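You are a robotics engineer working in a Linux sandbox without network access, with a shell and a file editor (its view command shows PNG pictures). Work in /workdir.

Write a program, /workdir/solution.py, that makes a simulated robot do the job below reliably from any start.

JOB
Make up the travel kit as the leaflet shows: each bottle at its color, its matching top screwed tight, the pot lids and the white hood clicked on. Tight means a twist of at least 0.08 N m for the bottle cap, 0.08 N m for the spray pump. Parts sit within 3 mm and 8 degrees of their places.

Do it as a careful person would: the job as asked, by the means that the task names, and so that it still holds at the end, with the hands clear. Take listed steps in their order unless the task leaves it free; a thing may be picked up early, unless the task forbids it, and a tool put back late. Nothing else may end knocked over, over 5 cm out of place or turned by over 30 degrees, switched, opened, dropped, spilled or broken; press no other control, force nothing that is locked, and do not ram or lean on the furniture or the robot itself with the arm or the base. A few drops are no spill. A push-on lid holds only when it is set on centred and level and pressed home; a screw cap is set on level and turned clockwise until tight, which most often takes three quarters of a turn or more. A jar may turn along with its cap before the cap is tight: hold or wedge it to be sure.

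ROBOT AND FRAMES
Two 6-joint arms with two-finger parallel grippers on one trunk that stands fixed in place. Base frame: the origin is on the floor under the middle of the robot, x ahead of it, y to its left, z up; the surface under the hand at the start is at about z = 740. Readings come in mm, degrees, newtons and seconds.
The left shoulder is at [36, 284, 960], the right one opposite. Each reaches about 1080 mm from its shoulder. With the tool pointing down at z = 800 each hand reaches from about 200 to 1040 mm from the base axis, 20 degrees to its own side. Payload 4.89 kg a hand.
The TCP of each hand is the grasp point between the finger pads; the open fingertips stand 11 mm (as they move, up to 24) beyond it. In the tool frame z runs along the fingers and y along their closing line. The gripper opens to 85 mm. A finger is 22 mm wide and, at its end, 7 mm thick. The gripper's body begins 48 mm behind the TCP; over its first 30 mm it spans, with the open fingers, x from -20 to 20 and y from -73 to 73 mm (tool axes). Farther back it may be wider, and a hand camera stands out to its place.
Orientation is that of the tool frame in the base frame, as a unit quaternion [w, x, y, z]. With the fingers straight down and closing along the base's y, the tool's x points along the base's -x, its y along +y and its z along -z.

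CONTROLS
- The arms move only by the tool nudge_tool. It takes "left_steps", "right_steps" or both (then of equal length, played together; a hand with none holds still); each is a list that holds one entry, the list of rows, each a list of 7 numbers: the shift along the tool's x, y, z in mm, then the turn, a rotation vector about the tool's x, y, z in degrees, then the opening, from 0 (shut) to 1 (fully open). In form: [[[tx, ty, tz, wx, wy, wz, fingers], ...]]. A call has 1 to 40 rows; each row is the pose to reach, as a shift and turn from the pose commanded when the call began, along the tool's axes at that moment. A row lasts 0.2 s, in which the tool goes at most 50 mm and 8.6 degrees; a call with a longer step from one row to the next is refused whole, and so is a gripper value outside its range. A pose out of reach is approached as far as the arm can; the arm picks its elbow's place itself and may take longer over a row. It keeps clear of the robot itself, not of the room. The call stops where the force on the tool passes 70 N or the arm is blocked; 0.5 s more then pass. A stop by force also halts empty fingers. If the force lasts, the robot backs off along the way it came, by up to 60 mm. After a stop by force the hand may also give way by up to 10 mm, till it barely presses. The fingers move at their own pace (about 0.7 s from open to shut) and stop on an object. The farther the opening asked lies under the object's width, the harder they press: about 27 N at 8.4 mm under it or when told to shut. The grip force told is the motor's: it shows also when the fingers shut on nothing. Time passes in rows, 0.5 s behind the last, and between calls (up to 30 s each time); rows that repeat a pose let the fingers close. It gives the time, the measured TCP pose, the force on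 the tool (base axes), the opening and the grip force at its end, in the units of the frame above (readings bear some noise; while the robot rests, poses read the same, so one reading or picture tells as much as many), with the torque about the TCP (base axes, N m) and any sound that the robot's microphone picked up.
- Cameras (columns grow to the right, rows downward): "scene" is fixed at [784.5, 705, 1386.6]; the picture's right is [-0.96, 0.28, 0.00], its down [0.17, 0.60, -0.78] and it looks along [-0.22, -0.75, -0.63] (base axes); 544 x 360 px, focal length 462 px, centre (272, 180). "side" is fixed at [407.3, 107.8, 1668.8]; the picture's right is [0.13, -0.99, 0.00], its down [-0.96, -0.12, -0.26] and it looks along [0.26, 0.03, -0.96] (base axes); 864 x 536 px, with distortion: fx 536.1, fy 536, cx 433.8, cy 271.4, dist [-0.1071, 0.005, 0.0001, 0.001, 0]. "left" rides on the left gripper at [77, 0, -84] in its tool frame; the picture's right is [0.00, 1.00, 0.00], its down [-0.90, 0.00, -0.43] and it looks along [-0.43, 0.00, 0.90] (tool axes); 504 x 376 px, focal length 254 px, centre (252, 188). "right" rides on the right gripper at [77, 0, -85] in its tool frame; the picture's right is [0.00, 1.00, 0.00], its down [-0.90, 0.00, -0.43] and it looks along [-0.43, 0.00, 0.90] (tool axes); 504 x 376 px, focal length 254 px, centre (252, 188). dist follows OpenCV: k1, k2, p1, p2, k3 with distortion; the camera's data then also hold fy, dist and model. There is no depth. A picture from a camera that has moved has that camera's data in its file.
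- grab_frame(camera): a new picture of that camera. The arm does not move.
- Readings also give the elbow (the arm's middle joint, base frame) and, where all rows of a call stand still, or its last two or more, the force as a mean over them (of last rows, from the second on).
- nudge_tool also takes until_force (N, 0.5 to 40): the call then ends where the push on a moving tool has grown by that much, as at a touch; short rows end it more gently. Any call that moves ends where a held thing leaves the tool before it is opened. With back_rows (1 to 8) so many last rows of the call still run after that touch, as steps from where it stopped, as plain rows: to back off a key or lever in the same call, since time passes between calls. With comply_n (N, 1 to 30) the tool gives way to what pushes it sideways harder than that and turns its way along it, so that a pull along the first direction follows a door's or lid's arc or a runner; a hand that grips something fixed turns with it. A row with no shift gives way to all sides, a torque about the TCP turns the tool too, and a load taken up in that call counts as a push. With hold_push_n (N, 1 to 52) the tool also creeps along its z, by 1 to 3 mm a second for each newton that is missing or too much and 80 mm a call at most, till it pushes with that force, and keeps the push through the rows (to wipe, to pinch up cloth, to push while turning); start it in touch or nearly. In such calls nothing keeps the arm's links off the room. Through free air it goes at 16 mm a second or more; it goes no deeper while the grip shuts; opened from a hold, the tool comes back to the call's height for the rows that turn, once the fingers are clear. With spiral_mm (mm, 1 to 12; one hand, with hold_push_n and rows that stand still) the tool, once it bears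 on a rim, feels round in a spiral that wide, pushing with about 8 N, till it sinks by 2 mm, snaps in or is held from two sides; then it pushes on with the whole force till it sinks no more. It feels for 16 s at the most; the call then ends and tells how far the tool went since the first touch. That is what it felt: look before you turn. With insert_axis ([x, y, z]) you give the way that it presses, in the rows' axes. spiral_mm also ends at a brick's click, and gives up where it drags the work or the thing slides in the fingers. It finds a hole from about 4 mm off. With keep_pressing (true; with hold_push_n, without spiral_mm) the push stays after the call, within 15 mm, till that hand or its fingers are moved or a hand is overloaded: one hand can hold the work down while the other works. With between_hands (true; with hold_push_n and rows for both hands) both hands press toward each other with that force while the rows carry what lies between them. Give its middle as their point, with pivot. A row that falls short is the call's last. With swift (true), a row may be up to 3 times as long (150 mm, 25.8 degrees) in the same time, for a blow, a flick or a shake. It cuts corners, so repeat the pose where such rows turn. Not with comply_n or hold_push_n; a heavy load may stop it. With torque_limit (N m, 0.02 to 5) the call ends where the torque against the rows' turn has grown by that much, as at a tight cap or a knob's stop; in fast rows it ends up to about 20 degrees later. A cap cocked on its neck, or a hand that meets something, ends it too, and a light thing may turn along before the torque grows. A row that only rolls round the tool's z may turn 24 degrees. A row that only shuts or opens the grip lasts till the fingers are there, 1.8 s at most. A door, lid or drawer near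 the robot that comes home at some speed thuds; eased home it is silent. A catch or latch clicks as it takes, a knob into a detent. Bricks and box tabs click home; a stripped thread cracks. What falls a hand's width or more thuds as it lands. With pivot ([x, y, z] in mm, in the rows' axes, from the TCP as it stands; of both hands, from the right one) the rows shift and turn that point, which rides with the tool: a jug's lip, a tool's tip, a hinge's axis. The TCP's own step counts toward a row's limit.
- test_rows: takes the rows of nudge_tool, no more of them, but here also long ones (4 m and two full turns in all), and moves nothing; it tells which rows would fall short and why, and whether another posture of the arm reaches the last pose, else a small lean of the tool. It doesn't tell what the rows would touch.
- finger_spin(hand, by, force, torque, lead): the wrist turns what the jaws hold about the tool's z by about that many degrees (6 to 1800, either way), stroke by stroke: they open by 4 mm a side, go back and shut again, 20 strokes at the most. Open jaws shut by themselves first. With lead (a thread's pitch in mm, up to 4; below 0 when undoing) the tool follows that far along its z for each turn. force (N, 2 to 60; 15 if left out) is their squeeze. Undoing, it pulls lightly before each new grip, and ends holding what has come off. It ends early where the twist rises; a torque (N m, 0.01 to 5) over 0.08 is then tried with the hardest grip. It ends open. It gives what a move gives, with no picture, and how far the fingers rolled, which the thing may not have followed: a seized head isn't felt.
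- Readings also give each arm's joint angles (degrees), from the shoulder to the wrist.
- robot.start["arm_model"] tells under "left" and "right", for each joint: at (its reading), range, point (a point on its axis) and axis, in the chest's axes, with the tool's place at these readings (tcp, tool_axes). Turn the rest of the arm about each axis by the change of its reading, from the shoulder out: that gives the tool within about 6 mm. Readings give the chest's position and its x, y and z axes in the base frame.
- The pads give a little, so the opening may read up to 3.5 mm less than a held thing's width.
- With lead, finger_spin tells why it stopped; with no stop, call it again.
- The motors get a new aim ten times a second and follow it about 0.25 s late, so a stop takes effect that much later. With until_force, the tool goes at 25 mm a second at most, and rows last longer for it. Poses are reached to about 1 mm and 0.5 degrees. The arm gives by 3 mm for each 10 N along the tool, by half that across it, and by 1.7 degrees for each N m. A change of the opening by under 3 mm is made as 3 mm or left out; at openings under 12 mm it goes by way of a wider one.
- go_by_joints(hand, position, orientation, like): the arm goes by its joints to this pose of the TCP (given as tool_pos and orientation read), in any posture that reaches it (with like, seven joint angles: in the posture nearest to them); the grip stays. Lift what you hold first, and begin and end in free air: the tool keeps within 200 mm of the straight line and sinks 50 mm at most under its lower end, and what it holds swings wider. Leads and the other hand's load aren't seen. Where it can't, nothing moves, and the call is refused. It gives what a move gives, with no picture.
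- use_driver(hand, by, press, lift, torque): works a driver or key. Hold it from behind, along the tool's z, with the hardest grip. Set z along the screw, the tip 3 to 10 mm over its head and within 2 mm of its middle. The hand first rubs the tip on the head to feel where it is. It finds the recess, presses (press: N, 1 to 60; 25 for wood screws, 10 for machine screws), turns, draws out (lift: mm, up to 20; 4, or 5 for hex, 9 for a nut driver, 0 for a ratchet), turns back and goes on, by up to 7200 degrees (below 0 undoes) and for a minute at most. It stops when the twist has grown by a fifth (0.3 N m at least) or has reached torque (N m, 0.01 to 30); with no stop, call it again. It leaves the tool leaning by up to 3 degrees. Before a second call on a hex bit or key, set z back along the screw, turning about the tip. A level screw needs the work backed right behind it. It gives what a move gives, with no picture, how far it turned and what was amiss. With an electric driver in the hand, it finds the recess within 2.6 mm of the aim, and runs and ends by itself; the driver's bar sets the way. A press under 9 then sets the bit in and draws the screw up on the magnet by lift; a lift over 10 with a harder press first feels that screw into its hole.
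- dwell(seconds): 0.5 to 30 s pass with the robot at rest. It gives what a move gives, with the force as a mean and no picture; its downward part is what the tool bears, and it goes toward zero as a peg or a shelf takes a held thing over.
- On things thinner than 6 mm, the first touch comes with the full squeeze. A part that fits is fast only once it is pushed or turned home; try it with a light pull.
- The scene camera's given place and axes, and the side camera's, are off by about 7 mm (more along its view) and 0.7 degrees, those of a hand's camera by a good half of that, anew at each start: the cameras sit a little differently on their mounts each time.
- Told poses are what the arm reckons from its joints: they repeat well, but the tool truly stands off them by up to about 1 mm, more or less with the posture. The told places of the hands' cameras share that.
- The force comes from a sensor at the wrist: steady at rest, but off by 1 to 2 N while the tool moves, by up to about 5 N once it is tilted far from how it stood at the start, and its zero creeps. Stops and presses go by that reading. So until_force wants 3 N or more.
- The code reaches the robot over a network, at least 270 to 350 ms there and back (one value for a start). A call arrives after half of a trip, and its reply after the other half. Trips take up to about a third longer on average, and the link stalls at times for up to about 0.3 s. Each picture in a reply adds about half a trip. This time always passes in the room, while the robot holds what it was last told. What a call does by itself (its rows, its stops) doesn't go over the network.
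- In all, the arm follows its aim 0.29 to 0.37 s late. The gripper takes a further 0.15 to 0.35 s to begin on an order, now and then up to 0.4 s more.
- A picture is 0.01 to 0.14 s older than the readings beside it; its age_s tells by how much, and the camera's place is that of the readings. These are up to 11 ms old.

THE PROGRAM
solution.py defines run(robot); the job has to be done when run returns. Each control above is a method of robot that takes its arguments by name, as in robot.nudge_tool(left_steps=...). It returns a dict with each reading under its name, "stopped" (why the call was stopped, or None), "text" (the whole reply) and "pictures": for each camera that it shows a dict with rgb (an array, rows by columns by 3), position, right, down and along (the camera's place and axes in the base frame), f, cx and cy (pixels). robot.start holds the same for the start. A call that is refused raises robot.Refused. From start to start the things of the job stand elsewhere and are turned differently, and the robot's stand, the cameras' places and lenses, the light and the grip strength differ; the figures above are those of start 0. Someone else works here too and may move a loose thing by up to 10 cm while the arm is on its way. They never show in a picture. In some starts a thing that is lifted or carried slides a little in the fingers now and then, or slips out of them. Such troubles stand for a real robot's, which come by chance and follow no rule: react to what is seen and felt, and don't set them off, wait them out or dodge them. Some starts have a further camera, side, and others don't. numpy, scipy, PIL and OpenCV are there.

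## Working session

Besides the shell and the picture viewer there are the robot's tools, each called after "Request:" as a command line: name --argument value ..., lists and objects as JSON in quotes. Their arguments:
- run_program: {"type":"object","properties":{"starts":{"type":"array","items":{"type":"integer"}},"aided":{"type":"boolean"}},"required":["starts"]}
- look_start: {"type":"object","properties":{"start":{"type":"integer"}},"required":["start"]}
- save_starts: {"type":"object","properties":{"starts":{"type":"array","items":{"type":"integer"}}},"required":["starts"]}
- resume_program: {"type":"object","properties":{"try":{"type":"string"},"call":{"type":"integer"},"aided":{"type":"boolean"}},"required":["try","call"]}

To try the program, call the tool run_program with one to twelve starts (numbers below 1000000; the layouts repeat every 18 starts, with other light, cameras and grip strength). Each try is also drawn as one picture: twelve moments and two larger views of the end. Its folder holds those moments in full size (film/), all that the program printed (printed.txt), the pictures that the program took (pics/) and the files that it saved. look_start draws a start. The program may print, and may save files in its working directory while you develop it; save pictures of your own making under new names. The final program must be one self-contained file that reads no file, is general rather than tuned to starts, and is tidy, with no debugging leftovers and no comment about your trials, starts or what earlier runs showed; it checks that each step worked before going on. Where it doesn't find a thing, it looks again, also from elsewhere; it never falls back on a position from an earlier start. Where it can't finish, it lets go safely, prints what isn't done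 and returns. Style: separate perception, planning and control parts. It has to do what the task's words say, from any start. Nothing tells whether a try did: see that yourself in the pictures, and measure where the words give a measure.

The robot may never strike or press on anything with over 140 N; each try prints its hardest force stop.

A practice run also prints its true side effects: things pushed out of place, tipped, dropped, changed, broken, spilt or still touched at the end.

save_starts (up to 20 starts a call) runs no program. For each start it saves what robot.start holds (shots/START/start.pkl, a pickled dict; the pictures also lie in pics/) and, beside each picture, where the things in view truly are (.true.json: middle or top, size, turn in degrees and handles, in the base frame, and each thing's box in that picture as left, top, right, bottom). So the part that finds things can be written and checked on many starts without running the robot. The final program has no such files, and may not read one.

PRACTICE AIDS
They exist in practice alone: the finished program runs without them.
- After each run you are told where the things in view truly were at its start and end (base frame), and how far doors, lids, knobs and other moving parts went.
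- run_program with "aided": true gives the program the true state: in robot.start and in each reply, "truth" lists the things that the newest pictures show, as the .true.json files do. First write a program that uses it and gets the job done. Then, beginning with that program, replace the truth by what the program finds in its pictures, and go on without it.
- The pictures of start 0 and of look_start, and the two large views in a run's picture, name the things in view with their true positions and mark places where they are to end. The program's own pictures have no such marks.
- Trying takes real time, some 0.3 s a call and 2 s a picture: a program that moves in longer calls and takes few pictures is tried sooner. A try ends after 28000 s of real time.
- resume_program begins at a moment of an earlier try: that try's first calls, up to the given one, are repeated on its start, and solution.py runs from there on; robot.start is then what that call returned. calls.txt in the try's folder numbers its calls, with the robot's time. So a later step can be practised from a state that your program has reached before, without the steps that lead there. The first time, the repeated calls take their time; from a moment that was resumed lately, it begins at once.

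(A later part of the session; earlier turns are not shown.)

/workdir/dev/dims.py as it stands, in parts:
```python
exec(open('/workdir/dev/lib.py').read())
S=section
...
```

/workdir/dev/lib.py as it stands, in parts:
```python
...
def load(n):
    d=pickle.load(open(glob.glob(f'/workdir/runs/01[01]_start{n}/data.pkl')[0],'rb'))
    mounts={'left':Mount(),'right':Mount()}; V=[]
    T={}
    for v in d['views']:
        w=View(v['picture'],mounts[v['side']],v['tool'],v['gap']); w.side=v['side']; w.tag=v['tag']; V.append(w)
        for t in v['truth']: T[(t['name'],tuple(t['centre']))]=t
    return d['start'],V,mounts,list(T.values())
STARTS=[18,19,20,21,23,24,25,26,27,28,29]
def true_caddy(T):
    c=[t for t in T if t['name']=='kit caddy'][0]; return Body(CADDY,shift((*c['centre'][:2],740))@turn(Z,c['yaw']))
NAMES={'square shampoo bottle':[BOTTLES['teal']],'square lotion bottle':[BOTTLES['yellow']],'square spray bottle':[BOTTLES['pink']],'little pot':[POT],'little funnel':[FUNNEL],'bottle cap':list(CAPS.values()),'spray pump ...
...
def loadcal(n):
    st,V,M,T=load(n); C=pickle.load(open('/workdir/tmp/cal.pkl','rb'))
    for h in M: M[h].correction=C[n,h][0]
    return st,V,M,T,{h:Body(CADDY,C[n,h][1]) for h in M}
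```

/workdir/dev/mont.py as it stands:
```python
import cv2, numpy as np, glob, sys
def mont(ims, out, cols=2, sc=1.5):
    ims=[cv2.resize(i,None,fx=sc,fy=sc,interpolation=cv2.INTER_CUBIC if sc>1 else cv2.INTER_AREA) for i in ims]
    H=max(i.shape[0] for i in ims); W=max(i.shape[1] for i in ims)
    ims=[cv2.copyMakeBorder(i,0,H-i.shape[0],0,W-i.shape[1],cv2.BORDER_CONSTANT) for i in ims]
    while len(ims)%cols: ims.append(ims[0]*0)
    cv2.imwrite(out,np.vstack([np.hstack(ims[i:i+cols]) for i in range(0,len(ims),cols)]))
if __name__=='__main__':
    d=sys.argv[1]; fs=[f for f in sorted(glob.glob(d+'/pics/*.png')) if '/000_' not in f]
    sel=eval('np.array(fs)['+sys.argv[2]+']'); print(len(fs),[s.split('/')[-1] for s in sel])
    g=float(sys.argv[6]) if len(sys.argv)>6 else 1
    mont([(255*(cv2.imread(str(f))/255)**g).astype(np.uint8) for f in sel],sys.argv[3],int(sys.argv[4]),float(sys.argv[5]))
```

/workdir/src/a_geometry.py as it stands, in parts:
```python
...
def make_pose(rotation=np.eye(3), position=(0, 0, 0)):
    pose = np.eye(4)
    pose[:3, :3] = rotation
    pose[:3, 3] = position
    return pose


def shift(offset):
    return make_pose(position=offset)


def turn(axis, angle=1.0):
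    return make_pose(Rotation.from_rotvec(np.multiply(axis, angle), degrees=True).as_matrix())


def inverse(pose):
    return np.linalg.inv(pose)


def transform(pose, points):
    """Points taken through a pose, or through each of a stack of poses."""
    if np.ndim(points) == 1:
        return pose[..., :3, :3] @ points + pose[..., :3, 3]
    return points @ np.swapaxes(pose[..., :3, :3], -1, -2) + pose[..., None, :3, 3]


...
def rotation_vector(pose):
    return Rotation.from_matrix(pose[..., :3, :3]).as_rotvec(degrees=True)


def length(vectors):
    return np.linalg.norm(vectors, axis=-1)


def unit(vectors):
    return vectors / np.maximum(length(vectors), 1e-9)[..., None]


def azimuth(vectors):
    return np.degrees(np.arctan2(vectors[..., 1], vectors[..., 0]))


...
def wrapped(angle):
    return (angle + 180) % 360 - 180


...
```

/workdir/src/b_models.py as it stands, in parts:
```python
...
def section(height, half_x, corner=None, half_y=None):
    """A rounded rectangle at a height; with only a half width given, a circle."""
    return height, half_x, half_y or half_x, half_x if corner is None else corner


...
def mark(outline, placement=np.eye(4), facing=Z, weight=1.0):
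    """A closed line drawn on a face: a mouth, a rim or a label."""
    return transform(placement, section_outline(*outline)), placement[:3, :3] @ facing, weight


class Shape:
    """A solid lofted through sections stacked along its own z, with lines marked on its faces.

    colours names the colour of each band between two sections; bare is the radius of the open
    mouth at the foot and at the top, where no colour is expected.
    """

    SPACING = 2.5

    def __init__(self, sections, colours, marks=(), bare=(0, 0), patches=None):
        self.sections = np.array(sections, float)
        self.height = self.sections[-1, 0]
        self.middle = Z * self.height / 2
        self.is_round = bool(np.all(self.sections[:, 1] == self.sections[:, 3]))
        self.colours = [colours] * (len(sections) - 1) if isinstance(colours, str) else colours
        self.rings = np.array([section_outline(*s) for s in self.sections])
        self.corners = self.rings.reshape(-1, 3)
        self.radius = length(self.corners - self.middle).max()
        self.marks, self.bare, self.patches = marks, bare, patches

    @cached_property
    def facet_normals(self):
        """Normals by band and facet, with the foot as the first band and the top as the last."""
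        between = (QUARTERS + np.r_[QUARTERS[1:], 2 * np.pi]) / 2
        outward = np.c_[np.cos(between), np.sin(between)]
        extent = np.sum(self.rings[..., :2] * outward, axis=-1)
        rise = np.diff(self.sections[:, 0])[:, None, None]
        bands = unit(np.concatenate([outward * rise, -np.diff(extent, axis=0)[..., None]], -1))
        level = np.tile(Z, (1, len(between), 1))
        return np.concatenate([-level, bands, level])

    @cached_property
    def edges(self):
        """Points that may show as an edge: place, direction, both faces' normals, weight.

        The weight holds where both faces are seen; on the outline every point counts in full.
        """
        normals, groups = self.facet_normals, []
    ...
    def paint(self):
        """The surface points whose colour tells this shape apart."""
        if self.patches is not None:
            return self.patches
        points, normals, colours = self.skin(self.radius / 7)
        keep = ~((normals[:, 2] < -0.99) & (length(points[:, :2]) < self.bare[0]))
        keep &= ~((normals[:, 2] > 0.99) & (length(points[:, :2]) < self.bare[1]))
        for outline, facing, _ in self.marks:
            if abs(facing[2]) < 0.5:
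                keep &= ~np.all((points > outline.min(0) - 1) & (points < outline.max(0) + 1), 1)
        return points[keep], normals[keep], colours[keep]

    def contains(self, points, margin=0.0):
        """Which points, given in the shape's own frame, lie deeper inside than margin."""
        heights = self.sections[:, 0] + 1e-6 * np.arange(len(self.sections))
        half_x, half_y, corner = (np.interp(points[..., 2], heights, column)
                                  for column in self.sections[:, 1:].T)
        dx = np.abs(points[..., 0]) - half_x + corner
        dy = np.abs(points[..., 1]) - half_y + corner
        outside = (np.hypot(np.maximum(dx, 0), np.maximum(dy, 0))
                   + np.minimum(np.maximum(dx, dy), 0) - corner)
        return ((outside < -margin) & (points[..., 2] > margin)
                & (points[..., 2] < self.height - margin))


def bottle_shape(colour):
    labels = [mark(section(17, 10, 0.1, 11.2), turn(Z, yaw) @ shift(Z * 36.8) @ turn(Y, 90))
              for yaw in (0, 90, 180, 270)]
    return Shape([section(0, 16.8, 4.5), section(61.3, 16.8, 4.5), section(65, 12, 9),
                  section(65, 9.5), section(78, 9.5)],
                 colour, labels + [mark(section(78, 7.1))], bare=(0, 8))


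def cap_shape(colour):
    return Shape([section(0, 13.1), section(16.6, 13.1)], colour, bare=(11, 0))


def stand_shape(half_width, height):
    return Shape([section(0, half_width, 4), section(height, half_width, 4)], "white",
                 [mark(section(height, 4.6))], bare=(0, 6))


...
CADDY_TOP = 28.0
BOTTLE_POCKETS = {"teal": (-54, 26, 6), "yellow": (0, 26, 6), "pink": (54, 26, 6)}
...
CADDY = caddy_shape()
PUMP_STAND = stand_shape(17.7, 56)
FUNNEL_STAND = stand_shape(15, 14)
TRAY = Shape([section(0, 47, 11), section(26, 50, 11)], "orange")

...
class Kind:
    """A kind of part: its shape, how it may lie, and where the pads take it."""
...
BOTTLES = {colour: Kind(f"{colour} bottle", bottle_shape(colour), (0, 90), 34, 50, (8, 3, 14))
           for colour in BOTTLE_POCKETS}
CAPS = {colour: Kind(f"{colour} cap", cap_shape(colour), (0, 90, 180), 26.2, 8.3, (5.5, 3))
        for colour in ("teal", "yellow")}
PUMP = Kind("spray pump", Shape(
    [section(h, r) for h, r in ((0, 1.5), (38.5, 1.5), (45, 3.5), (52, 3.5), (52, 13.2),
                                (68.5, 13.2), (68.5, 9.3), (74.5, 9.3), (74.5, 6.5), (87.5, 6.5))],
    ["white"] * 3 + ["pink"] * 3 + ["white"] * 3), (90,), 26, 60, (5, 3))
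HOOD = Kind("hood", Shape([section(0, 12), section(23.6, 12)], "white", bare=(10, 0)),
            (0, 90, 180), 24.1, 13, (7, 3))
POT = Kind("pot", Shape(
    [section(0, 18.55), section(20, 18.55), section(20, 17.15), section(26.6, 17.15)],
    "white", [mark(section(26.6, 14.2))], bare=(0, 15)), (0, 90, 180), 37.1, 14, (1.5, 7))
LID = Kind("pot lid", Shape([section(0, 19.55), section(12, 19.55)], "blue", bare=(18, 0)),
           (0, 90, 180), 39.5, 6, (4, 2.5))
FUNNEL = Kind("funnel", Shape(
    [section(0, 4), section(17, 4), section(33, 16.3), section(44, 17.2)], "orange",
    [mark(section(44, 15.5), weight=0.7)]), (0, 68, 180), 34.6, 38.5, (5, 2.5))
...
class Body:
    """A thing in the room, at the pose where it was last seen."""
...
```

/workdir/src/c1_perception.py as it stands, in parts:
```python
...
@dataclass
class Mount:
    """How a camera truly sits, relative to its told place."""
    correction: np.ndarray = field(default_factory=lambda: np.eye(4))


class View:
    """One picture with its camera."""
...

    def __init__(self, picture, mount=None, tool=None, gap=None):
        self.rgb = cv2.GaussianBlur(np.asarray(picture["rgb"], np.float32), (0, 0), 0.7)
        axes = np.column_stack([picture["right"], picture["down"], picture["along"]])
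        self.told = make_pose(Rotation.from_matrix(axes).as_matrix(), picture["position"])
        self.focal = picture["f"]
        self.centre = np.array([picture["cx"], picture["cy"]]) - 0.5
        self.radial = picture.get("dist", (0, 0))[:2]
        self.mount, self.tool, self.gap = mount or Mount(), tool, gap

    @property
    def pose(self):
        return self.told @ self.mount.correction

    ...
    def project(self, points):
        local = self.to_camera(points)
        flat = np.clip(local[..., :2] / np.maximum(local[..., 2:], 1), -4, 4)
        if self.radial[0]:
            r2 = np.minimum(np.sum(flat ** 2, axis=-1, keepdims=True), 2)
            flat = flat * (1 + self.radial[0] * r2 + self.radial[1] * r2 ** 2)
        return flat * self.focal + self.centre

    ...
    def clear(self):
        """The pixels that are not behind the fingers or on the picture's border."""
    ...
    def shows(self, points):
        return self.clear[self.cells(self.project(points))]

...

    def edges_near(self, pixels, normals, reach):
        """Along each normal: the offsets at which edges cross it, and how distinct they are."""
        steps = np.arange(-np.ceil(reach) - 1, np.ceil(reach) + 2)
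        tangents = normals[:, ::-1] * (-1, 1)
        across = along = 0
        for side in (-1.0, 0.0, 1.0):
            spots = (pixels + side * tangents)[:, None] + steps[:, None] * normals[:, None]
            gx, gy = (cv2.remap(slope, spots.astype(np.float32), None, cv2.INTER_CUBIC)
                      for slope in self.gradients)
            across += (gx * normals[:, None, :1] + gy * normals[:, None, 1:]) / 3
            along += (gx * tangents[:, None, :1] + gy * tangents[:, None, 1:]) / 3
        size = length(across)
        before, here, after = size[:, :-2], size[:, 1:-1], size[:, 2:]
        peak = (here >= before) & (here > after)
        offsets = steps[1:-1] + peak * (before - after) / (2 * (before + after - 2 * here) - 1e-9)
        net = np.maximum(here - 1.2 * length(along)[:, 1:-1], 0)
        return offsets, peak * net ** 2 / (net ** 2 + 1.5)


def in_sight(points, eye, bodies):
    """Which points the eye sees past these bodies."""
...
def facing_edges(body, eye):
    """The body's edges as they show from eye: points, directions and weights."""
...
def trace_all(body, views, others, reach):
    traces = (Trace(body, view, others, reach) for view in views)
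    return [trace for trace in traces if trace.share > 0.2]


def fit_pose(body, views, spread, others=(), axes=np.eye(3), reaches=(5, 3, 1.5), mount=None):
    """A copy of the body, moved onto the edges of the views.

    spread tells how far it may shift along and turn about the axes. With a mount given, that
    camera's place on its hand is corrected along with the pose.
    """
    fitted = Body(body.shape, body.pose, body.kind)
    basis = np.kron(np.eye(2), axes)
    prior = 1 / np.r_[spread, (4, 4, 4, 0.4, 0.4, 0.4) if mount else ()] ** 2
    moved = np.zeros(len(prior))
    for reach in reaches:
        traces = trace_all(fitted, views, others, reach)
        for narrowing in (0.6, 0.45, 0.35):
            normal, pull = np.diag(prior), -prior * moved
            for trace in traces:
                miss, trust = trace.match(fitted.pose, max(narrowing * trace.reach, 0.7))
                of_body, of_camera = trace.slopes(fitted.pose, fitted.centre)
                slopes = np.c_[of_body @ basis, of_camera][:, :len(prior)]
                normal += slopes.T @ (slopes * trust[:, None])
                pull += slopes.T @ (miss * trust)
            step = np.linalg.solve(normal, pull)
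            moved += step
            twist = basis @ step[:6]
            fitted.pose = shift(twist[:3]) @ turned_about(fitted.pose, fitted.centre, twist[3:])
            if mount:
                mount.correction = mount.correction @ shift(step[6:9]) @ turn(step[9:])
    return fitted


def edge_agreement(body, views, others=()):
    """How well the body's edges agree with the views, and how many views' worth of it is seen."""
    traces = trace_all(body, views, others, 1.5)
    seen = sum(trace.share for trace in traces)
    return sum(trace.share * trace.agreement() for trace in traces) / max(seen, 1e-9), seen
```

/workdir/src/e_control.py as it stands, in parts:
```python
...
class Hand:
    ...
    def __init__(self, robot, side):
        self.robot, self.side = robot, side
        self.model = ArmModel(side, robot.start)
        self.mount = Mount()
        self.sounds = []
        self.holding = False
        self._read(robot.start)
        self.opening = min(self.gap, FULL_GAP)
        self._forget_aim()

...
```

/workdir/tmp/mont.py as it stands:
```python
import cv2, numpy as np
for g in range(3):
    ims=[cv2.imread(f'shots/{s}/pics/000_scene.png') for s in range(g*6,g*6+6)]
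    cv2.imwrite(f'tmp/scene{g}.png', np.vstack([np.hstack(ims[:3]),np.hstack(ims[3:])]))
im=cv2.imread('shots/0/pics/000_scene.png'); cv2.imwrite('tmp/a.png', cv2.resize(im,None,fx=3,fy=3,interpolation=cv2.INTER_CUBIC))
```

View /workdir/tmp/a.png

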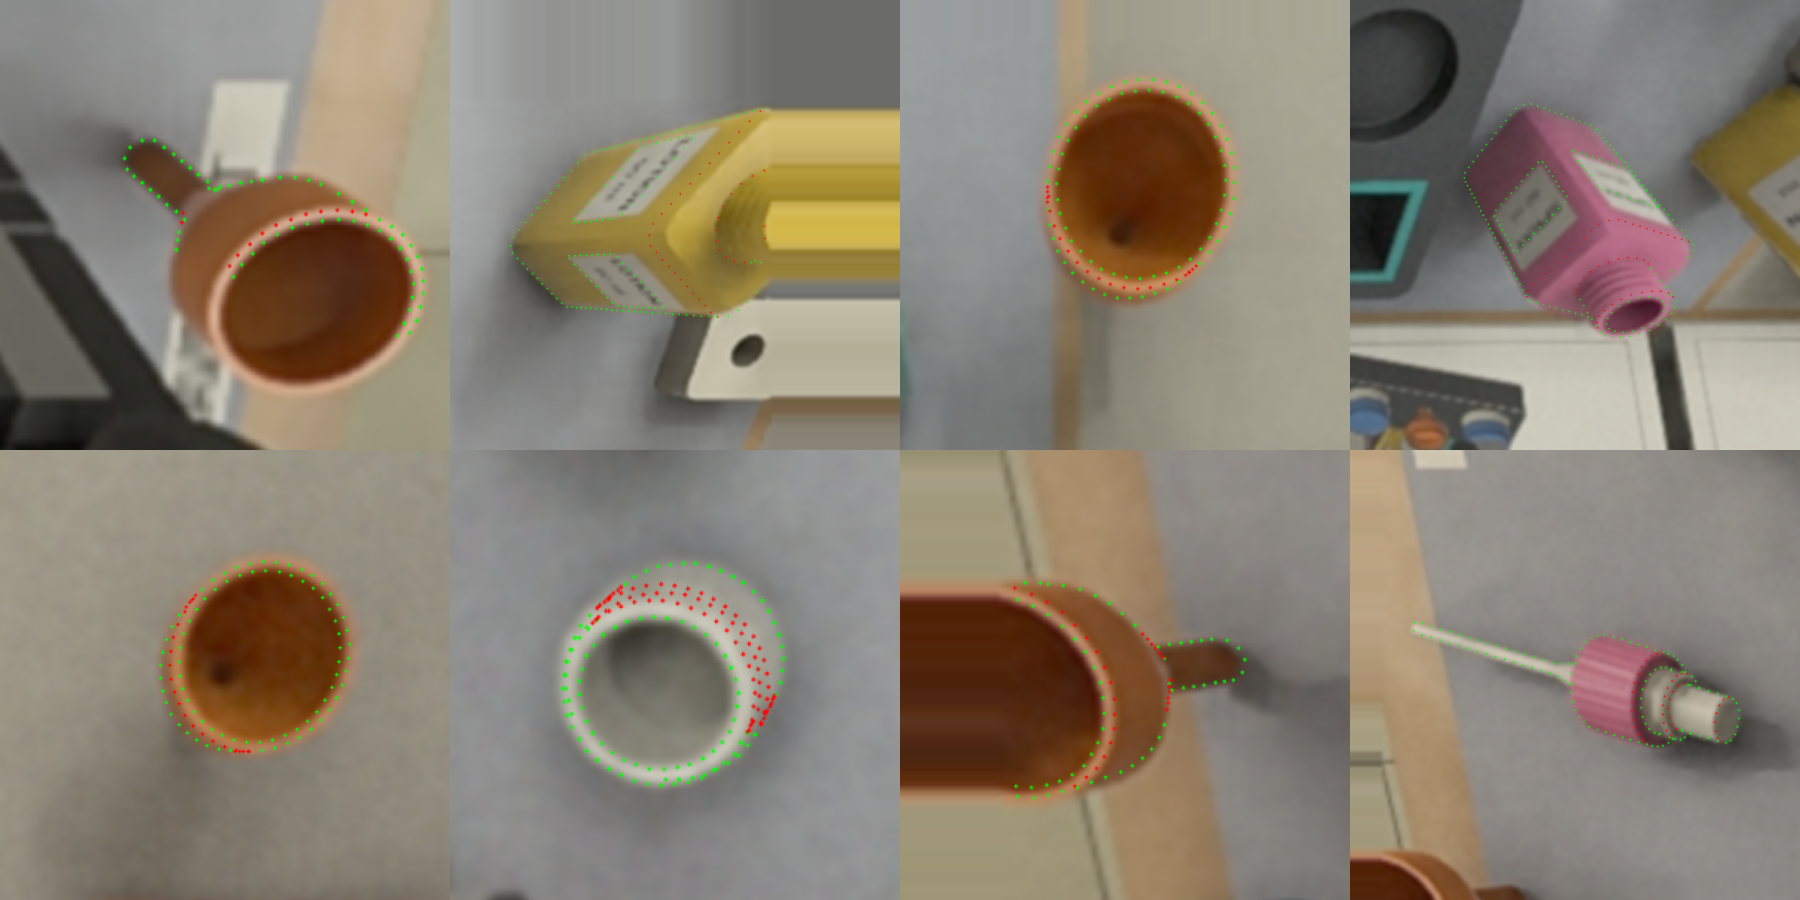

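```bash
cd /workdir && python3 - <<'E'
s=open('src/c1_perception.py').read()
def rep(a,b):
    global s
    assert a in s,a
    s=s.replace(a,b)
rep('''class Mount:
    """How a camera truly sits, relative to its told place."""
    correction: np.ndarray = field(default_factory=lambda: np.eye(4))
''','''class Calibration:
    """How a camera truly sits relative to its told place, and how it shows the caddy's grey."""
    correction: np.ndarray = field(default_factory=lambda: np.eye(4))
    grey: tuple = (54, 52, 49)


def ramp(values, zero, one):
    return np.clip((values - zero) / (one - zero), 0, 1)
''')
rep('''    def __init__(self, picture, mount=None, tool=None, gap=None):''','''    # Hue, its tolerance, and the saturations at which a pixel begins to count and counts fully.
    HUES = {"pink": (342, 16, 0.15, 0.35), "yellow": (44, 11, 0.35, 0.58),
            "teal": (174, 26, 0.15, 0.38), "blue": (216, 20, 0.2, 0.35),
            "orange": (21, 12, 0.4, 0.55), "red": (8, 11, 0.4, 0.55)}

    def __init__(self, picture, calibration=None, tool=None, gap=None):''')
rep('''        self.mount, self.tool, self.gap = mount or Mount(), tool, gap
''','''        self.calibration, self.tool, self.gap = calibration or Calibration(), tool, gap
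        self.colour_maps = {}
''')
rep('self.told @ self.mount.correction','self.told @ self.calibration.correction')
rep('''    @cached_property
    def gradients(self):''','''    def colour(self, name):
        """How much each pixel looks like the named colour, from 0 to 1."""
        if name not in self.colour_maps:
            balanced = self.rgb / np.float32(self.calibration.grey)
            hue, saturation, value = cv2.split(cv2.cvtColor(balanced, cv2.COLOR_RGB2HSV))
            if name == "dark":
                likeness = ramp(value, 2.0, 1.4) * ramp(saturation, 0.45, 0.3)
            elif name == "white":
                warmth = (balanced[..., 0] - balanced[..., 2]) / (value + 0.1)
                likeness = (ramp(saturation, 0.34, 0.26) * ramp(value, 0.7, 1.1)
                            * ramp(warmth, -0.025, 0.005))
            else:
                middle, tolerance, low, high = self.HUES[name]
                likeness = (ramp(np.abs(wrapped(hue - middle)), tolerance, tolerance / 2)
                            * ramp(saturation, low, high) * ramp(value, 0.3, 0.55))
            self.colour_maps[name] = likeness.astype(np.float32)
        return self.colour_maps[name]

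    def likeness(self, pixels, names):
        """How much each pixel looks like the colour named for it."""
        cells = self.cells(pixels)
        return sum(self.colour(name)[cells] * (names == name) for name in set(names))

    @cached_property
    def gradients(self):''')
rep('''    def edges_near(self''','''    @cached_property
    def edge_maps(self):
        """For eight directions: how distinct an edge with that normal is close to each pixel."""
        gx, gy = self.gradients
        angles = np.arange(8) * np.pi / 8
        sizes = [length(gx * np.float32(np.cos(a)) + gy * np.float32(np.sin(a))) for a in angles]
        nets = (np.maximum(size - 1.2 * sizes[i - 4], 0) for i, size in enumerate(sizes))
        return np.array([cv2.dilate(net ** 2 / (net ** 2 + 3), np.ones((3, 3))) for net in nets])

    def edges_near(self''')
rep('reaches=(5, 3, 1.5), mount=None):','reaches=(5, 3, 1.5), camera=None):')
rep('''With a mount given, that
    camera's place''','''With a calibration given as
    camera, that camera's place''')
rep("camera, that camera's place on its hand is corrected along with the pose.","camera, that camera's place on its hand is corrected along with the pose.")
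rep('if mount else ()','if camera else ()')
rep('''            if mount:
                mount.correction = mount.correction @''','''            if camera:
                camera.correction = camera.correction @''')
s=s[:s.index('def edge_agreement')]+'''def facing_paint(body, view, others):
    """The body's coloured points that the view's camera faces and sees, and their colours."""
    points, normals, names = body.shape.paint
    points, eye = transform(body.pose, points), view.pose[:3, 3]
    keep = np.sum(normals @ body.pose[:3, :3].T * unit(eye - points), axis=1) > 0.3
    keep[keep] = in_sight(points[keep], eye, [body, *others])
    return points[keep], names[keep]


@dataclass
class Verdict:
    """How well a body agrees with some views."""
    edges: float = 0.0
    colour: float = 0.0
    seen: float = 0.0
    evidence: float = -np.inf

    @property
    def score(self):
        return self.edges * ramp(self.colour, 0.2, 0.7)


def judge(body, views, others=()):
    traces = trace_all(body, views, others, 1.5)
    if not traces:
        return Verdict()
    agreement = np.array([trace.agreement() for trace in traces])
    shares = np.array([trace.share for trace in traces])
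    likeness = [[0.0]]
    for trace in traces:
        points, names = facing_paint(body, trace.view, others)
        shown = trace.view.shows(points)
        if shown.any():
            likeness.append(trace.view.likeness(trace.view.project(points[shown]), names[shown]))
    return Verdict(agreement @ shares / shares.sum(), np.concatenate(likeness).mean(), shares.sum(),
                   (agreement - 0.35) @ [trace.weights.sum() for trace in traces])

'''
open('src/c1_perception.py','w').write(s)
s=open('src/b_models.py').read()
rep('section(26, 50, 11)], "orange")','section(26, 50, 11)], "red")')
rep('''    return Shape([section(0, 13.1), section(16.6, 13.1)], colour, bare=(11, 0))
''','''    return top_shape(13.05, 16.6, 10.8, colour)
''')
rep('''def cap_shape(colour):
    return top_shape(13.05, 16.6, 10.8, colour)
''','''def top_shape(radius, height, mouth, colour):
    """A cap, lid or hood: a cylinder that is open below."""
    return Shape([section(0, radius), section(height, radius)], colour,
                 [mark(section(0, mouth), facing=-Z)])
''')
rep('''CAPS = {colour: Kind(f"{colour} cap", cap_shape(colour), (0, 90, 180), 26.2, 8.3, (5.5, 3))
        for colour in ("teal", "yellow")}''','''CAPS = {colour: Kind(f"{colour} cap", top_shape(13.05, 16.6, 10.8, colour), (0, 90, 180), 26.2,
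                     8.3, (5.5, 3)) for colour in ("teal", "yellow")}''')
rep('''Shape([section(0, 12), section(23.6, 12)], "white", bare=(10, 0)),
            (0, 90, 180)''','''top_shape(12, 23.6, 10, "white"), (0, 90, 180)''')
rep('''Shape([section(0, 19.55), section(12, 19.55)], "blue", bare=(18, 0)),
           (0, 90, 180)''','''top_shape(19.55, 12, 17.5, "blue"), (0, 90, 180)''')
rep('''    colours names the colour of each band between two sections; bare is the radius of the open
    mouth at the foot and at the top, where no colour is expected.
''','''    colours names the colour of each band between two sections; patches, if given, are the points,
    normals and colours to look for instead.
''')
rep('marks=(), bare=(0, 0), patches=None','marks=(), patches=None')
rep('self.marks, self.bare, self.patches = marks, bare, patches','self.marks, self.patches = marks, patches')
rep('''        keep = ~((normals[:, 2] < -0.99) & (length(points[:, :2]) < self.bare[0]))
        keep &= ~((normals[:, 2] > 0.99) & (length(points[:, :2]) < self.bare[1]))
''','''        keep = np.ones(len(points), bool)
''')
rep(', bare=(0, 8))',')'); rep(', bare=(0, 6))',')'); rep(', bare=(0, 15))',')')
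rep('''    def contains(self''','''    @cached_property
    def anchor(self):
        """The shape's most telling colour and the middle of what bears it."""
        points, _, names = self.paint
        name = min(set(names), key=lambda n: n == "white")
        return name, Z * points[names == name, 2].mean()

    def contains(self''')
open('src/b_models.py','w').write(s)
s=open('src/e_control.py').read()
rep('self.mount = Mount()','self.calibration = Calibration()'); rep('self.mount,','self.calibration,')
open('src/e_control.py','w').write(s)
s=open('dev/lib.py').read()
s=s.replace('Mount()','Calibration()').replace("    for h in M: M[h].correction=C[n,h][0]\n","    for h in M: M[h].correction=C[n,h][0]; M[h].grey=caddy_grey(Body(CADDY,C[n,h][1]),[v for v in V if v.side==h and v.tag=='cal'])\n")
open('dev/lib.py','w').write(s)
E
cat > src/c2_search.py <<'E'

# ======================================================================================
# Perception: finding things
# ======================================================================================

TABLE_GUESS = 740.0
WORK_AREA = ((-370, 245), (-225, 100))
CONVINCING, PLAUSIBLE = 0.55, 0.36
ON_TABLE = (4, 4, 0.05, 0.05, 0.05, 6)
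ANYHOW = (4, 4, 3, 6, 6, 6)


def spot_caddy(view):
    """The place where a view shows three rims of the right colours in a row: score and body."""
    step = 3.0
    x, y = np.meshgrid(np.arange(200, 1200, step), np.arange(-700, 700, step))
    plane = np.stack([x, y, np.full(x.shape, TABLE_GUESS + CADDY_TOP)], axis=-1)
    pixels = view.project(plane).astype(np.float32)

    def seen_from_above(colour, inner, outer):
        radius = step * np.hypot(*np.mgrid[-10:11, -10:11])
        ring = np.float32((radius >= inner) & (radius <= outer))
        flat = cv2.remap(view.colour(colour) * view.clear, pixels, None, cv2.INTER_LINEAR)
        return cv2.filter2D(flat, -1, ring / ring.sum())

    hollow = seen_from_above("dark", 0, 12) ** 2
    rims = {colour: np.sqrt(np.maximum(seen_from_above(colour, 17, 27) * hollow, 0))
            for colour in BOTTLE_POCKETS}
    best = (0.0, None)
    for yaw in range(0, 360, 3):
        scores = 1.0
        for colour, pocket in BOTTLE_POCKETS.items():
            dx, dy = transform(turn(Z, yaw), np.array(pocket))[:2] / step
            scores = scores * cv2.warpAffine(rims[colour], np.array([[1, 0, -dx], [0, 1, -dy]]),
                                             x.shape[::-1])
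        if scores.max() > best[0]:
            place = plane.reshape(-1, 3)[scores.argmax()] - Z * CADDY_TOP
            best = (scores.max(), Body(CADDY, shift(place) @ turn(Z, yaw)))
    return best


def find_caddy(views):
    """The caddy as the clearest of these views shows it, or None."""
    found = []
    for view in views:
        score, caddy = spot_caddy(view)
        if score > 0.002:
            caddy = fit_pose(caddy, [view], (8, 8, 0.1, 0.01, 0.01, 4), reaches=(8, 5, 3))
            verdict = judge(caddy, [view])
            if verdict.score > PLAUSIBLE and verdict.seen > 0.5:
                found.append((verdict.score * verdict.seen, caddy))
    return max(found, key=lambda pair: pair[0])[1] if found else None


def caddy_grey(caddy, views):
    """The colour in which these views show the caddy's grey top."""
    samples = []
    for view in views:
        points, names = facing_paint(caddy, view, ())
        points = points[(names == "dark") & view.shows(points)]
        samples.append(view.rgb[view.cells(view.project(points))])
    return tuple(np.median(np.vstack(samples), axis=0))


def resting_orientations(shape, tilt):
    if tilt in (0, 180):
        yaws = [0] if shape.is_round else range(0, 90, 15)
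    else:
        yaws = range(0, 360, 15)
    return [turn(Z, yaw) @ turn(X, tilt) for yaw in yaws]


def support_height(caddy, points):
    """The height of what lies under these points: the caddy's top, or else the table."""
    local = transform(inverse(caddy.pose), points) * (1, 1, 0) + Z
    return caddy.pose[2, 3] + CADDY_TOP * CADDY.contains(local)


def coarse_scores(body, offsets, views):
    """How well the body, shifted by each offset, agrees with the views in outline and colour."""
    totals = np.full((5, len(offsets)), 1e-6)
    for view in views:
        if not view.shows(body.centre + offsets).any():
            continue
        points, directions, weights = facing_edges(body, view.pose[:3, 3])
        keep = np.arange(len(points)) % (len(points) // 70 + 1) == 0
        keep[keep] = in_sight(points[keep], view.pose[:3, 3], [body])
        points, directions, weights = points[keep], directions[keep], weights[keep]
        run = view.project(points + directions) - view.project(points)
        bins = np.rint(azimuth(run) / 22.5 + 4).astype(int) % 8
        cells = view.cells(view.project(points + offsets[:, None]))
        shown = view.clear[cells] * weights / weights.sum()
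        totals[0] += np.sum(view.edge_maps[(bins, *cells)] * shown, axis=1)
        totals[1] += shown.sum(axis=1)
        points, names = facing_paint(body, view, ())
        points, names = points[::len(points) // 30 + 1], names[::len(points) // 30 + 1]
        pixels = view.project(points + offsets[:, None])
        shown = view.clear[view.cells(pixels)]
        totals[2] += np.sum(view.likeness(pixels, names) * shown, axis=1)
        totals[3] += shown.sum(axis=1)
    return totals[0] / (totals[1] + 0.3) * ramp(totals[2] / (totals[3] + 1), 0.1, 0.8)


def scan(shape, tilt, caddy, views, others, count):
    """The most promising poses of a shape that rests at this tilt somewhere in the work area."""
    grid = np.array(list(itertools.product(*(np.arange(a, b, 3.0) for a, b in WORK_AREA), [0])))
    spots = transform(caddy.pose, grid)
    colour, anchor = shape.anchor
    spots[:, 2] = (support_height(caddy, spots)
                   - transform(turn(X, tilt), shape.corners - anchor)[:, 2].min())
    votes = np.full((2, len(spots)), 1e-6)
    for view in views:
        cells = view.cells(view.project(spots))
        votes += view.clear[cells] * np.array([cv2.blur(view.colour(colour), (11, 11))[cells],
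                                               np.ones(len(spots))])
    keep = (votes[0] > 0.3 * votes[1]) & (votes[1] > 0.5)
    for other in others:
        keep[keep] = ~other.shape.contains(transform(inverse(other.pose), spots[keep]), -3)
    spots, tiles = spots[keep], (grid[keep, :2] // 48) @ (1, 100)
    found = []
    for tile in np.unique(tiles):
        near = spots[tiles == tile]
        for orientation in resting_orientations(shape, tilt):
            body = Body(shape, shift(near.mean(0)) @ orientation @ shift(-anchor))
            scores = coarse_scores(body, near - near.mean(0), views)
            found.append((scores.max(), shift(near[scores.argmax()] - near.mean(0)) @ body.pose))
    poses = []
    for _, pose in sorted(found, key=lambda pair: -pair[0]):
        if len(poses) < count and not any(
                length(transform(pose, anchor) - transform(other, anchor)) < 8
                and length(rotation_vector(pose @ inverse(other))) < 25 for other in poses):
            poses.append(pose)
    return poses


def overlaps(body, others):
    points = transform(body.pose, body.shape.paint[0])
    return any(other.shape.contains(transform(inverse(other.pose), points), 2).mean() > 0.12
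               for other in others if other.shape is not CADDY)


def find(shape, tilts, caddy, views, others, guesses=()):
    """The body of this shape that the views show best apart from others, or None.

    guesses are poses to try first. The shape is then searched for as resting at each tilt.
    """
    candidates, obstacles = [], [caddy, *others]

    def consider(poses, spread):
        for pose in poses:
            body = fit_pose(Body(shape, pose), views, spread, obstacles)
            verdict = judge(body, views, obstacles)
            if verdict.score > PLAUSIBLE and verdict.seen > 0.7 and not overlaps(body, others):
                candidates.append((verdict, body))

    def convinced():
        return any(verdict.score > CONVINCING for verdict, _ in candidates)

    consider(guesses, ON_TABLE)
    for tilt in tilts:
        if not convinced():
            consider(scan(shape, tilt, caddy, views, others, 5), ON_TABLE)
    if not candidates:
        return None
    body = max(candidates, key=lambda pair: pair[0].score)[1]
    candidates.clear()
    end_for_end = body.pose @ shift(2 * shape.middle) @ turn(X, 180)
    consider([body.pose, end_for_end], ON_TABLE)
    return max(candidates, key=lambda pair: pair[0].evidence)[1] if candidates else body

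E
cat > /tmp/t4.py <<'E'
exec(open('/workdir/dev/lib.py').read())
import json
for n in list(range(18))+STARTS:
    if n<18:
        st=pickle.load(open(f'/workdir/shots/{n}/start.pkl','rb'))
        T=[t for f in glob.glob(f'/workdir/shots/{n}/pics/*.true.json') for t in json.load(open(f))['things']]
    else: st,V,M,T=load(n)
    try: c0=true_caddy(T)
    except: c0=Body(CADDY,shift((578,-42,740))@turn(Z,-135))
    t0=time.time(); o=''
    for k,p in st['pictures'].items():
        if k in ('left','right'):
            w,x,y,z=st[k+'_orientation']; v=View(p,None,make_pose(Rotation.from_quat([x,y,z,w]).as_matrix(),st[k+'_tool_pos']),85)
        else: v=View(p)
        s,c=spot_caddy(v)
        if c is None: o+=' | %s none'%k[:2]; continue
        c=fit_pose(c,[v],(8,8,.1,.01,.01,4),reaches=(8,5,3)); j=judge(c,[v])
        o+=' | %s %.3f d%3.0f a%4.0f e%.2f c%.2f s%.1f'%(k[:2],s,length(c.centre-c0.centre),wrapped(azimuth(c.pose[:3,0])+135),j.edges,j.colour,j.seen)
    print(n,o)
E
python3 /tmp/t4.py
```

```text
0  | sc 0.644 d 12 a   0 e0.72 c0.95 s1.0 | ri 0.427 d  8 a  -0 e0.86 c0.93 s0.9 | le 0.050 d 35 a   4 e0.14 c0.32 s0.9 | si 0.500 d 10 a   0 e0.80 c0.97 s1.0
1  | sc 0.531 d 11 a   0 e0.82 c0.83 s1.0 | ri 0.481 d  4 a   0 e0.74 c0.97 s1.0 | le 0.001 d 80 a 119 e0.15 c0.06 s0.7 | si 0.560 d  5 a  -0 e0.85 c0.96 s1.0
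2  | sc 0.185 d 12 a   0 e0.64 c0.72 s1.0 | ri 0.022 d 42 a   0 e0.23 c0.19 s1.0 | le 0.068 d 21 a -45 e0.13 c0.45 s0.9 | si 0.230 d  5 a  -0 e0.79 c0.71 s1.0
3  | sc 0.590 d  5 a  -0 e0.75 c0.83 s1.0 | ri 0.384 d  3 a  -0 e0.78 c0.87 s1.0 | le 0.677 d  8 a   0 e0.77 c0.96 s1.0 | si 0.398 d  3 a  -0 e0.80 c0.74 s1.0
4  | sc 0.052 d 24 a   1 e0.60 c0.63 s1.0 | ri 0.227 d  6 a  -0 e0.81 c0.69 s1.0 | le 0.302 d  8 a   0 e0.73 c0.75 s1.0 | si 0.068 d  5 a  -0 e0.76 c0.63 s1.0
5  | sc 0.567 d 79 a  -0 e0.76 c0.91 s1.0 | ri 0.293 d 80 a   0 e0.75 c0.94 s1.0 | le 0.020 d 80 a -43 e0.12 c0.40 s0.8 | si 0.488 d 77 a  -0 e0.81 c0.92 s1.0
6  | sc 0.602 d 22 a   1 e0.67 c0.94 s1.0 | ri 0.567 d  4 a  -0 e0.60 c0.97 s1.0 | le 0.030 d118 a-147 e0.15 c0.36 s0.6 | si 0.391 d  5 a   0 e0.81 c0.79 s1.0
7  | sc 0.537 d 14 a  -0 e0.71 c0.90 s1.0 | ri 0.398 d  2 a  -1 e0.78 c0.87 s0.8 | le 0.665 d  8 a  -0 e0.77 c0.94 s1.0 | si 0.612 d 12 a   0 e0.78 c0.98 s1.0
8  | sc 0.180 d 20 a  -0 e0.72 c0.55 s1.0 | ri 0.482 d  8 a  -1 e0.62 c0.98 s0.8 | le 0.001 d108 a 159 e0.12 c0.22 s0.7 | si 0.600 d  8 a   0 e0.79 c0.93 s1.0
9  | sc 0.340 d 11 a   0 e0.70 c0.90 s1.0 | ri 0.526 d  4 a  -0 e0.83 c0.96 s1.0 | le 0.055 d119 a 162 e0.14 c0.32 s0.8 | si 0.509 d 16 a  -0 e0.84 c0.96 s1.0
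10  | sc 0.453 d  6 a   0 e0.74 c0.78 s1.0 | ri 0.504 d  5 a  -0 e0.61 c0.92 s1.0 | le 0.045 d 26 a -45 e0.12 c0.44 s0.9 | si 0.610 d  2 a  -0 e0.81 c0.97 s1.0
11  | sc 0.508 d152 a  -0 e0.78 c0.80 s1.0 | ri 0.193 d148 a  -0 e0.80 c0.69 s1.0 | le 0.000 d215 a -36 e0.08 c0.14 s0.8 | si 0.549 d145 a  -0 e0.80 c0.94 s1.0
12  | sc 0.387 d 15 a  -0 e0.65 c0.87 s1.0 | ri 0.321 d  8 a   0 e0.79 c0.88 s0.9 | le 0.116 d  9 a   0 e0.62 c0.98 s0.8 | si 0.539 d 10 a   0 e0.73 c0.98 s1.0
13  | sc 0.543 d 47 a   0 e0.71 c0.89 s1.0 | ri 0.303 d 56 a  -0 e0.80 c0.89 s1.0 | le 0.000 d128 a 119 e0.11 c0.13 s0.6 | si 0.529 d 60 a   0 e0.85 c0.93 s1.0
14  | sc 0.490 d 13 a   0 e0.65 c0.90 s1.0 | ri 0.653 d  3 a   0 e0.71 c0.99 s1.0 | le 0.002 d186 a -28 e0.10 c0.18 s1.0 | si 0.396 d  2 a  -0 e0.84 c0.77 s1.0
15  | sc 0.184 d 16 a   0 e0.68 c0.74 s1.0 | ri 0.444 d  2 a   0 e0.67 c0.97 s1.0 | le 0.716 d  1 a  -0 e0.81 c0.98 s1.0 | si 0.541 d  2 a  -0 e0.83 c0.96 s1.0
16  | sc 0.415 d  4 a  -0 e0.80 c0.89 s1.0 | ri 0.556 d  3 a   0 e0.60 c0.98 s1.0 | le 0.088 d 22 a -46 e0.10 c0.41 s0.9 | si 0.435 d  3 a  -0 e0.80 c0.94 s1.0
17  | sc 0.283 d 58 a  -1 e0.71 c0.62 s1.0 | ri 0.092 d 49 a  -0 e0.70 c0.62 s1.0 | le 0.198 d 51 a  -0 e0.72 c0.73 s1.0 | si 0.345 d 44 a  -0 e0.80 c0.80 s1.0
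18  | sc 0.562 d 10 a  -0 e0.70 c0.85 s1.0 | ri 0.430 d  7 a   1 e0.67 c0.92 s0.9 | le 0.516 d  4 a   0 e0.88 c0.93 s0.9 | si 0.528 d  2 a   0 e0.83 c0.98 s1.0
19  | sc 0.338 d 26 a   1 e0.67 c0.86 s1.0 | ri 0.519 d  9 a  -0 e0.75 c0.94 s0.9 | le 0.497 d  2 a   0 e0.74 c0.98 s0.9 | si 0.380 d 12 a  -0 e0.82 c0.82 s1.0
20  | sc 0.634 d  5 a   0 e0.68 c0.95 s1.0 | ri 0.238 d 11 a   0 e0.73 c0.95 s0.9 | le 0.003 d163 a  66 e0.12 c0.25 s1.0 | si 0.565 d 13 a  -0 e0.83 c0.96 s1.0
21  | sc 0.399 d 16 a  -0 e0.67 c0.91 s1.0 | ri 0.308 d  8 a  -0 e0.70 c0.85 s1.0 | le 0.681 d  6 a   0 e0.81 c0.96 s1.0 | si 0.242 d  5 a   0 e0.71 c0.70 s1.0
23  | sc 0.445 d  5 a   0 e0.72 c0.95 s1.0 | ri 0.552 d  4 a  -0 e0.75 c0.97 s1.0 | le 0.031 d 86 a 157 e0.14 c0.22 s0.9 | si 0.579 d  4 a  -1 e0.82 c0.93 s1.0
24  | sc 0.316 d 18 a  -1 e0.74 c0.80 s1.0 | ri 0.259 d  4 a  -0 e0.66 c0.97 s0.9 | le 0.106 d115 a 169 e0.25 c0.42 s0.9 | si 0.516 d  4 a  -0 e0.68 c0.94 s1.0
25  | sc 0.608 d 13 a  -0 e0.69 c0.90 s1.0 | ri 0.420 d  6 a   0 e0.79 c0.82 s1.0 | le 0.031 d 82 a  90 e0.18 c0.23 s0.9 | si 0.537 d  4 a   0 e0.84 c0.92 s1.0
26  | sc 0.486 d  8 a  -0 e0.69 c0.82 s1.0 | ri 0.006 d 15 a -44 e0.09 c0.29 s0.8 | le 0.026 d 18 a  45 e0.17 c0.43 s0.8 | si 0.000 d133 a  -0 e0.18 c0.14 s1.0
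27  | sc 0.523 d  2 a   0 e0.72 c0.91 s1.0 | ri 0.112 d  7 a  -0 e0.74 c0.95 s0.8 | le 0.052 d126 a 164 e0.20 c0.34 s0.9 | si 0.479 d  5 a  -0 e0.72 c0.90 s1.0
28  | sc 0.510 d 12 a   0 e0.71 c0.94 s1.0 | ri 0.480 d  3 a  -0 e0.86 c0.91 s1.0 | le 0.705 d 10 a  -0 e0.74 c0.98 s1.0 | si 0.548 d  8 a   0 e0.82 c0.94 s1.0
29  | sc 0.485 d 12 a   0 e0.83 c0.84 s1.0 | ri 0.419 d  6 a  -0 e0.63 c0.93 s1.0 | le 0.651 d 11 a  -1 e0.67 c0.94 s1.0 | si 0.626 d 15 a   0 e0.84 c0.95 s1.0
```

```bash
cd /workdir && cat > /tmp/t5.py <<'E'
exec(open('/workdir/dev/lib.py').read())
for n in map(int,sys.argv[1:]):
    st,V,M,T,C=loadcal(n); c=C['left']; vs=[v for v in V if v.side=='left']
    B=[]; o=''; t00=time.time()
    for nm,sh in (('tray',TRAY),('tall',PUMP_STAND),('short',FUNNEL_STAND)):
        t0=time.time(); b=find(sh,(0,),c,vs,B)
        if b is None: o+=' %s NONE|'%nm; continue
        j=judge(b,vs,[c]+B); o+=' %s %s %.2f/%.2f %.0fs|'%(nm,transform(inverse(c.pose),b.pose[:3,3])[:2].round(),j.edges,j.colour,time.time()-t0); B.append(b)
    for k in [*BOTTLES.values(),FUNNEL,LID,LID,*CAPS.values(),PUMP,POT,POT,HOOD]:
        t0=time.time(); g=[b.pose@shift(Z*4) for b in B if b.shape is PUMP_STAND and k is PUMP]
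        b=find(k.shape,k.tilts,c,vs,B,g)
        if b is None: o+=' %s NONE|'%k.name; continue
        j=judge(b,vs,[c]+B); B.append(b)
        t=min((t for t in T if k in NAMES.get(t['name'],[])),key=lambda t:length(b.centre-t['centre']))
        e=length(b.centre-t['centre']); bad=e>3 or abs(b.tilt-t['tilt'])>5
        o+=' %s%s %.1f %.2f/%.2f%s|'%(k.name[0]+k.name[-2:],' BAD t%.0f'%b.tilt if bad else '',e,j.edges,j.colour,' %.0fs'%(time.time()-t0) if time.time()-t0>2 else '')
    print(n,o,'%.0fs'%(time.time()-t00),flush=True)
E
export OMP_NUM_THREADS=1; (python3 /tmp/t5.py 18 19 20 21 23 > tmp/d1.txt 2>&1 &); python3 /tmp/t5.py 24 25 26 27 28 29; sleep 3; cat tmp/d1.txt
```

```text
24  tray [-302.   19.] 0.72/0.94 1s| tall [199.  51.] 0.52/0.82 5s| short [-205.  -35.] 0.60/0.85 4s| tle 1.3 0.53/0.68 2s| yle 1.8 0.51/0.87 4s| ple 1.6 0.49/0.85 3s| fel 1.3 0.68/0.97| pid 2.5 0.72/0.98| pid 2.3 0.66/0.98| tap 2.3 0.61/0.94| yap 1.6 0.61/0.92| spray pump NONE| pot 1.8 0.72/0.87| pot 2.0 0.57/0.88| hod 2.8 0.59/0.95| 24s
25  tray [-303.   21.] 0.73/0.93 1s| tall [198.  51.] 0.61/0.85 4s| short [-205.  -34.] 0.65/0.89 4s| tle 1.0 0.61/0.79| yle 0.8 0.64/0.85| ple 1.3 0.64/0.87| fel 0.6 0.74/0.97| pid 0.6 0.89/0.96| pid 0.6 0.80/0.99| tap 0.7 0.88/0.97| yap 0.9 0.80/0.96| spray pump NONE| pot 0.4 0.70/0.85| pot 0.8 0.69/0.89| hod 1.0 0.74/0.96| 19s
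26  tray [-303.   20.] 0.70/0.91 1s| tall [198.  51.] 0.78/0.99 4s| short [-205.  -34.] 0.75/0.84 4s| tle 1.0 0.70/0.85| yle 1.5 0.69/0.90| ple 0.9 0.68/0.91| fel 0.6 0.71/0.98| pid 0.9 0.90/0.99| pid 0.7 0.87/1.00| tap 0.3 0.88/0.97| yap 0.9 0.91/0.96| smp 0.6 0.72/0.95 2s| pot 0.3 0.78/0.86| pot 0.5 0.73/0.86| hod 0.9 0.75/0.95| 17s
27  tray [-302.   18.] 0.82/0.95 1s| tall [198.  51.] 0.67/0.99 4s| short [-206.  -35.] 0.52/0.78 4s| tle 1.3 0.46/0.60| yle BAD t0 3.0 0.54/0.88 3s| ple 2.3 0.52/0.87 4s| fel 1.2 0.62/0.95| pid 1.9 0.72/0.99| pid 2.2 0.63/0.97| tap 1.7 0.69/0.95| yap 1.9 0.73/0.95| smp 1.5 0.70/0.89 2s| pot 2.3 0.63/0.87| pot 2.1 0.58/0.85| hod 1.3 0.68/0.97| 25s
28  tray [-303.   19.] 0.73/0.94 1s| tall [198.  51.] 0.56/0.98 5s| short [-205.  -35.] 0.58/0.72 4s| tle 1.4 0.47/0.74 3s| yle 1.4 0.51/0.82 3s| ple 1.0 0.50/0.92 3s| fel 1.5 0.67/0.99| pid 1.4 0.74/0.98| pid 2.0 0.71/0.99| tap 1.7 0.79/0.95| yap 1.3 0.70/0.90| smp 2.0 0.68/0.93 2s| pot 1.3 0.63/0.95| pot 1.6 0.60/0.93| hod 2.5 0.66/0.91| 25s
29  tray [-303.   21.] 0.67/0.96 1s| tall [198.  51.] 0.52/0.84 4s| short NONE| tle 1.7 0.51/0.83 2s| yle 1.5 0.59/0.90| ple 1.7 0.48/0.89 3s| fel 1.8 0.66/0.98| pid 2.4 0.77/0.98| pid 2.4 0.70/0.98| tap 2.0 0.76/0.95| yap 2.3 0.78/0.94| spray pump NONE| pot 1.8 0.70/0.95| pot 1.5 0.55/0.88 16s| hod 2.8 0.69/0.94| 36s
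18  tray [-303.   20.] 0.77/0.94 1s| tall [198.  51.] 0.73/0.98 5s| short [-205.  -34.] 0.84/0.93 4s| tle 1.4 0.68/0.87| yle 1.0 0.64/0.88| ple 1.0 0.66/0.93| fel 0.5 0.73/0.96| pid 0.4 0.87/0.99| pid 0.9 0.85/0.99| tap 1.3 0.88/0.99| yap 0.5 0.89/0.96| smp 1.2 0.73/0.97 2s| pot 1.4 0.78/0.89| pot 1.0 0.72/0.91| hod 0.9 0.75/0.97| 18s
19  tray [-303.   22.] 0.70/0.96 1s| tall [198.  51.] 0.67/0.99 4s| short [-206.  -35.] 0.70/0.96 4s| tle 2.2 0.55/0.81 2s| yle 0.9 0.52/0.87 3s| ple 1.2 0.56/0.92| fel 1.1 0.65/0.95| pid 1.1 0.81/0.96| pid 0.9 0.77/0.98| tap 0.7 0.80/0.96| yap 0.6 0.70/0.89| smp 0.9 0.69/0.89 2s| pot 0.5 0.73/0.90| pot 0.5 0.61/0.90| hod 1.2 0.73/0.95| 23s
20  tray [-303.   21.] 0.77/0.94 1s| tall [198.  51.] 0.74/0.99 4s| short [-205.  -34.] 0.73/0.89 4s| tle 0.3 0.60/0.91| yle 1.6 0.60/0.83| ple 1.4 0.64/0.93| fel 1.0 0.71/0.99| pid 0.6 0.82/0.99| pid 0.2 0.81/0.99| tap 0.2 0.77/0.96| yap 0.8 0.85/0.95| smp 0.6 0.69/0.86| pot 0.8 0.73/0.88| pot 1.0 0.67/0.89| hod 0.9 0.74/0.99| 17s
21  tray [-304.   22.] 0.64/0.95 1s| tall [199.  51.] 0.67/0.84 3s| short [-205.  -34.] 0.75/0.92 3s| tle 1.9 0.63/0.76| yle 0.8 0.65/0.89| ple 0.7 0.64/0.92| fel 1.3 0.72/0.98| pid 0.5 0.86/0.99| pid 0.6 0.80/0.99| tap 1.0 0.84/0.97| yap 1.0 0.88/0.96| spray pump NONE| pot 0.5 0.75/0.86| pot 0.6 0.73/0.83| hod 0.3 0.83/0.98| 16s
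23  tray [-303.   19.] 0.83/0.94 1s| tall [198.  51.] 0.59/0.87 4s| short [-205.  -35.] 0.58/0.80 4s| tle 1.2 0.56/0.84 3s| yle 1.3 0.53/0.85 3s| ple 1.2 0.54/0.89 3s| fel 1.2 0.65/0.96| pid 2.1 0.79/0.99| pid 2.1 0.70/0.99| tap 1.6 0.74/0.99| yap 1.7 0.65/0.93| spray pump NONE| pot 0.8 0.70/0.84| pot 0.8 0.56/0.85| hod 1.4 0.69/0.92| 25s
```

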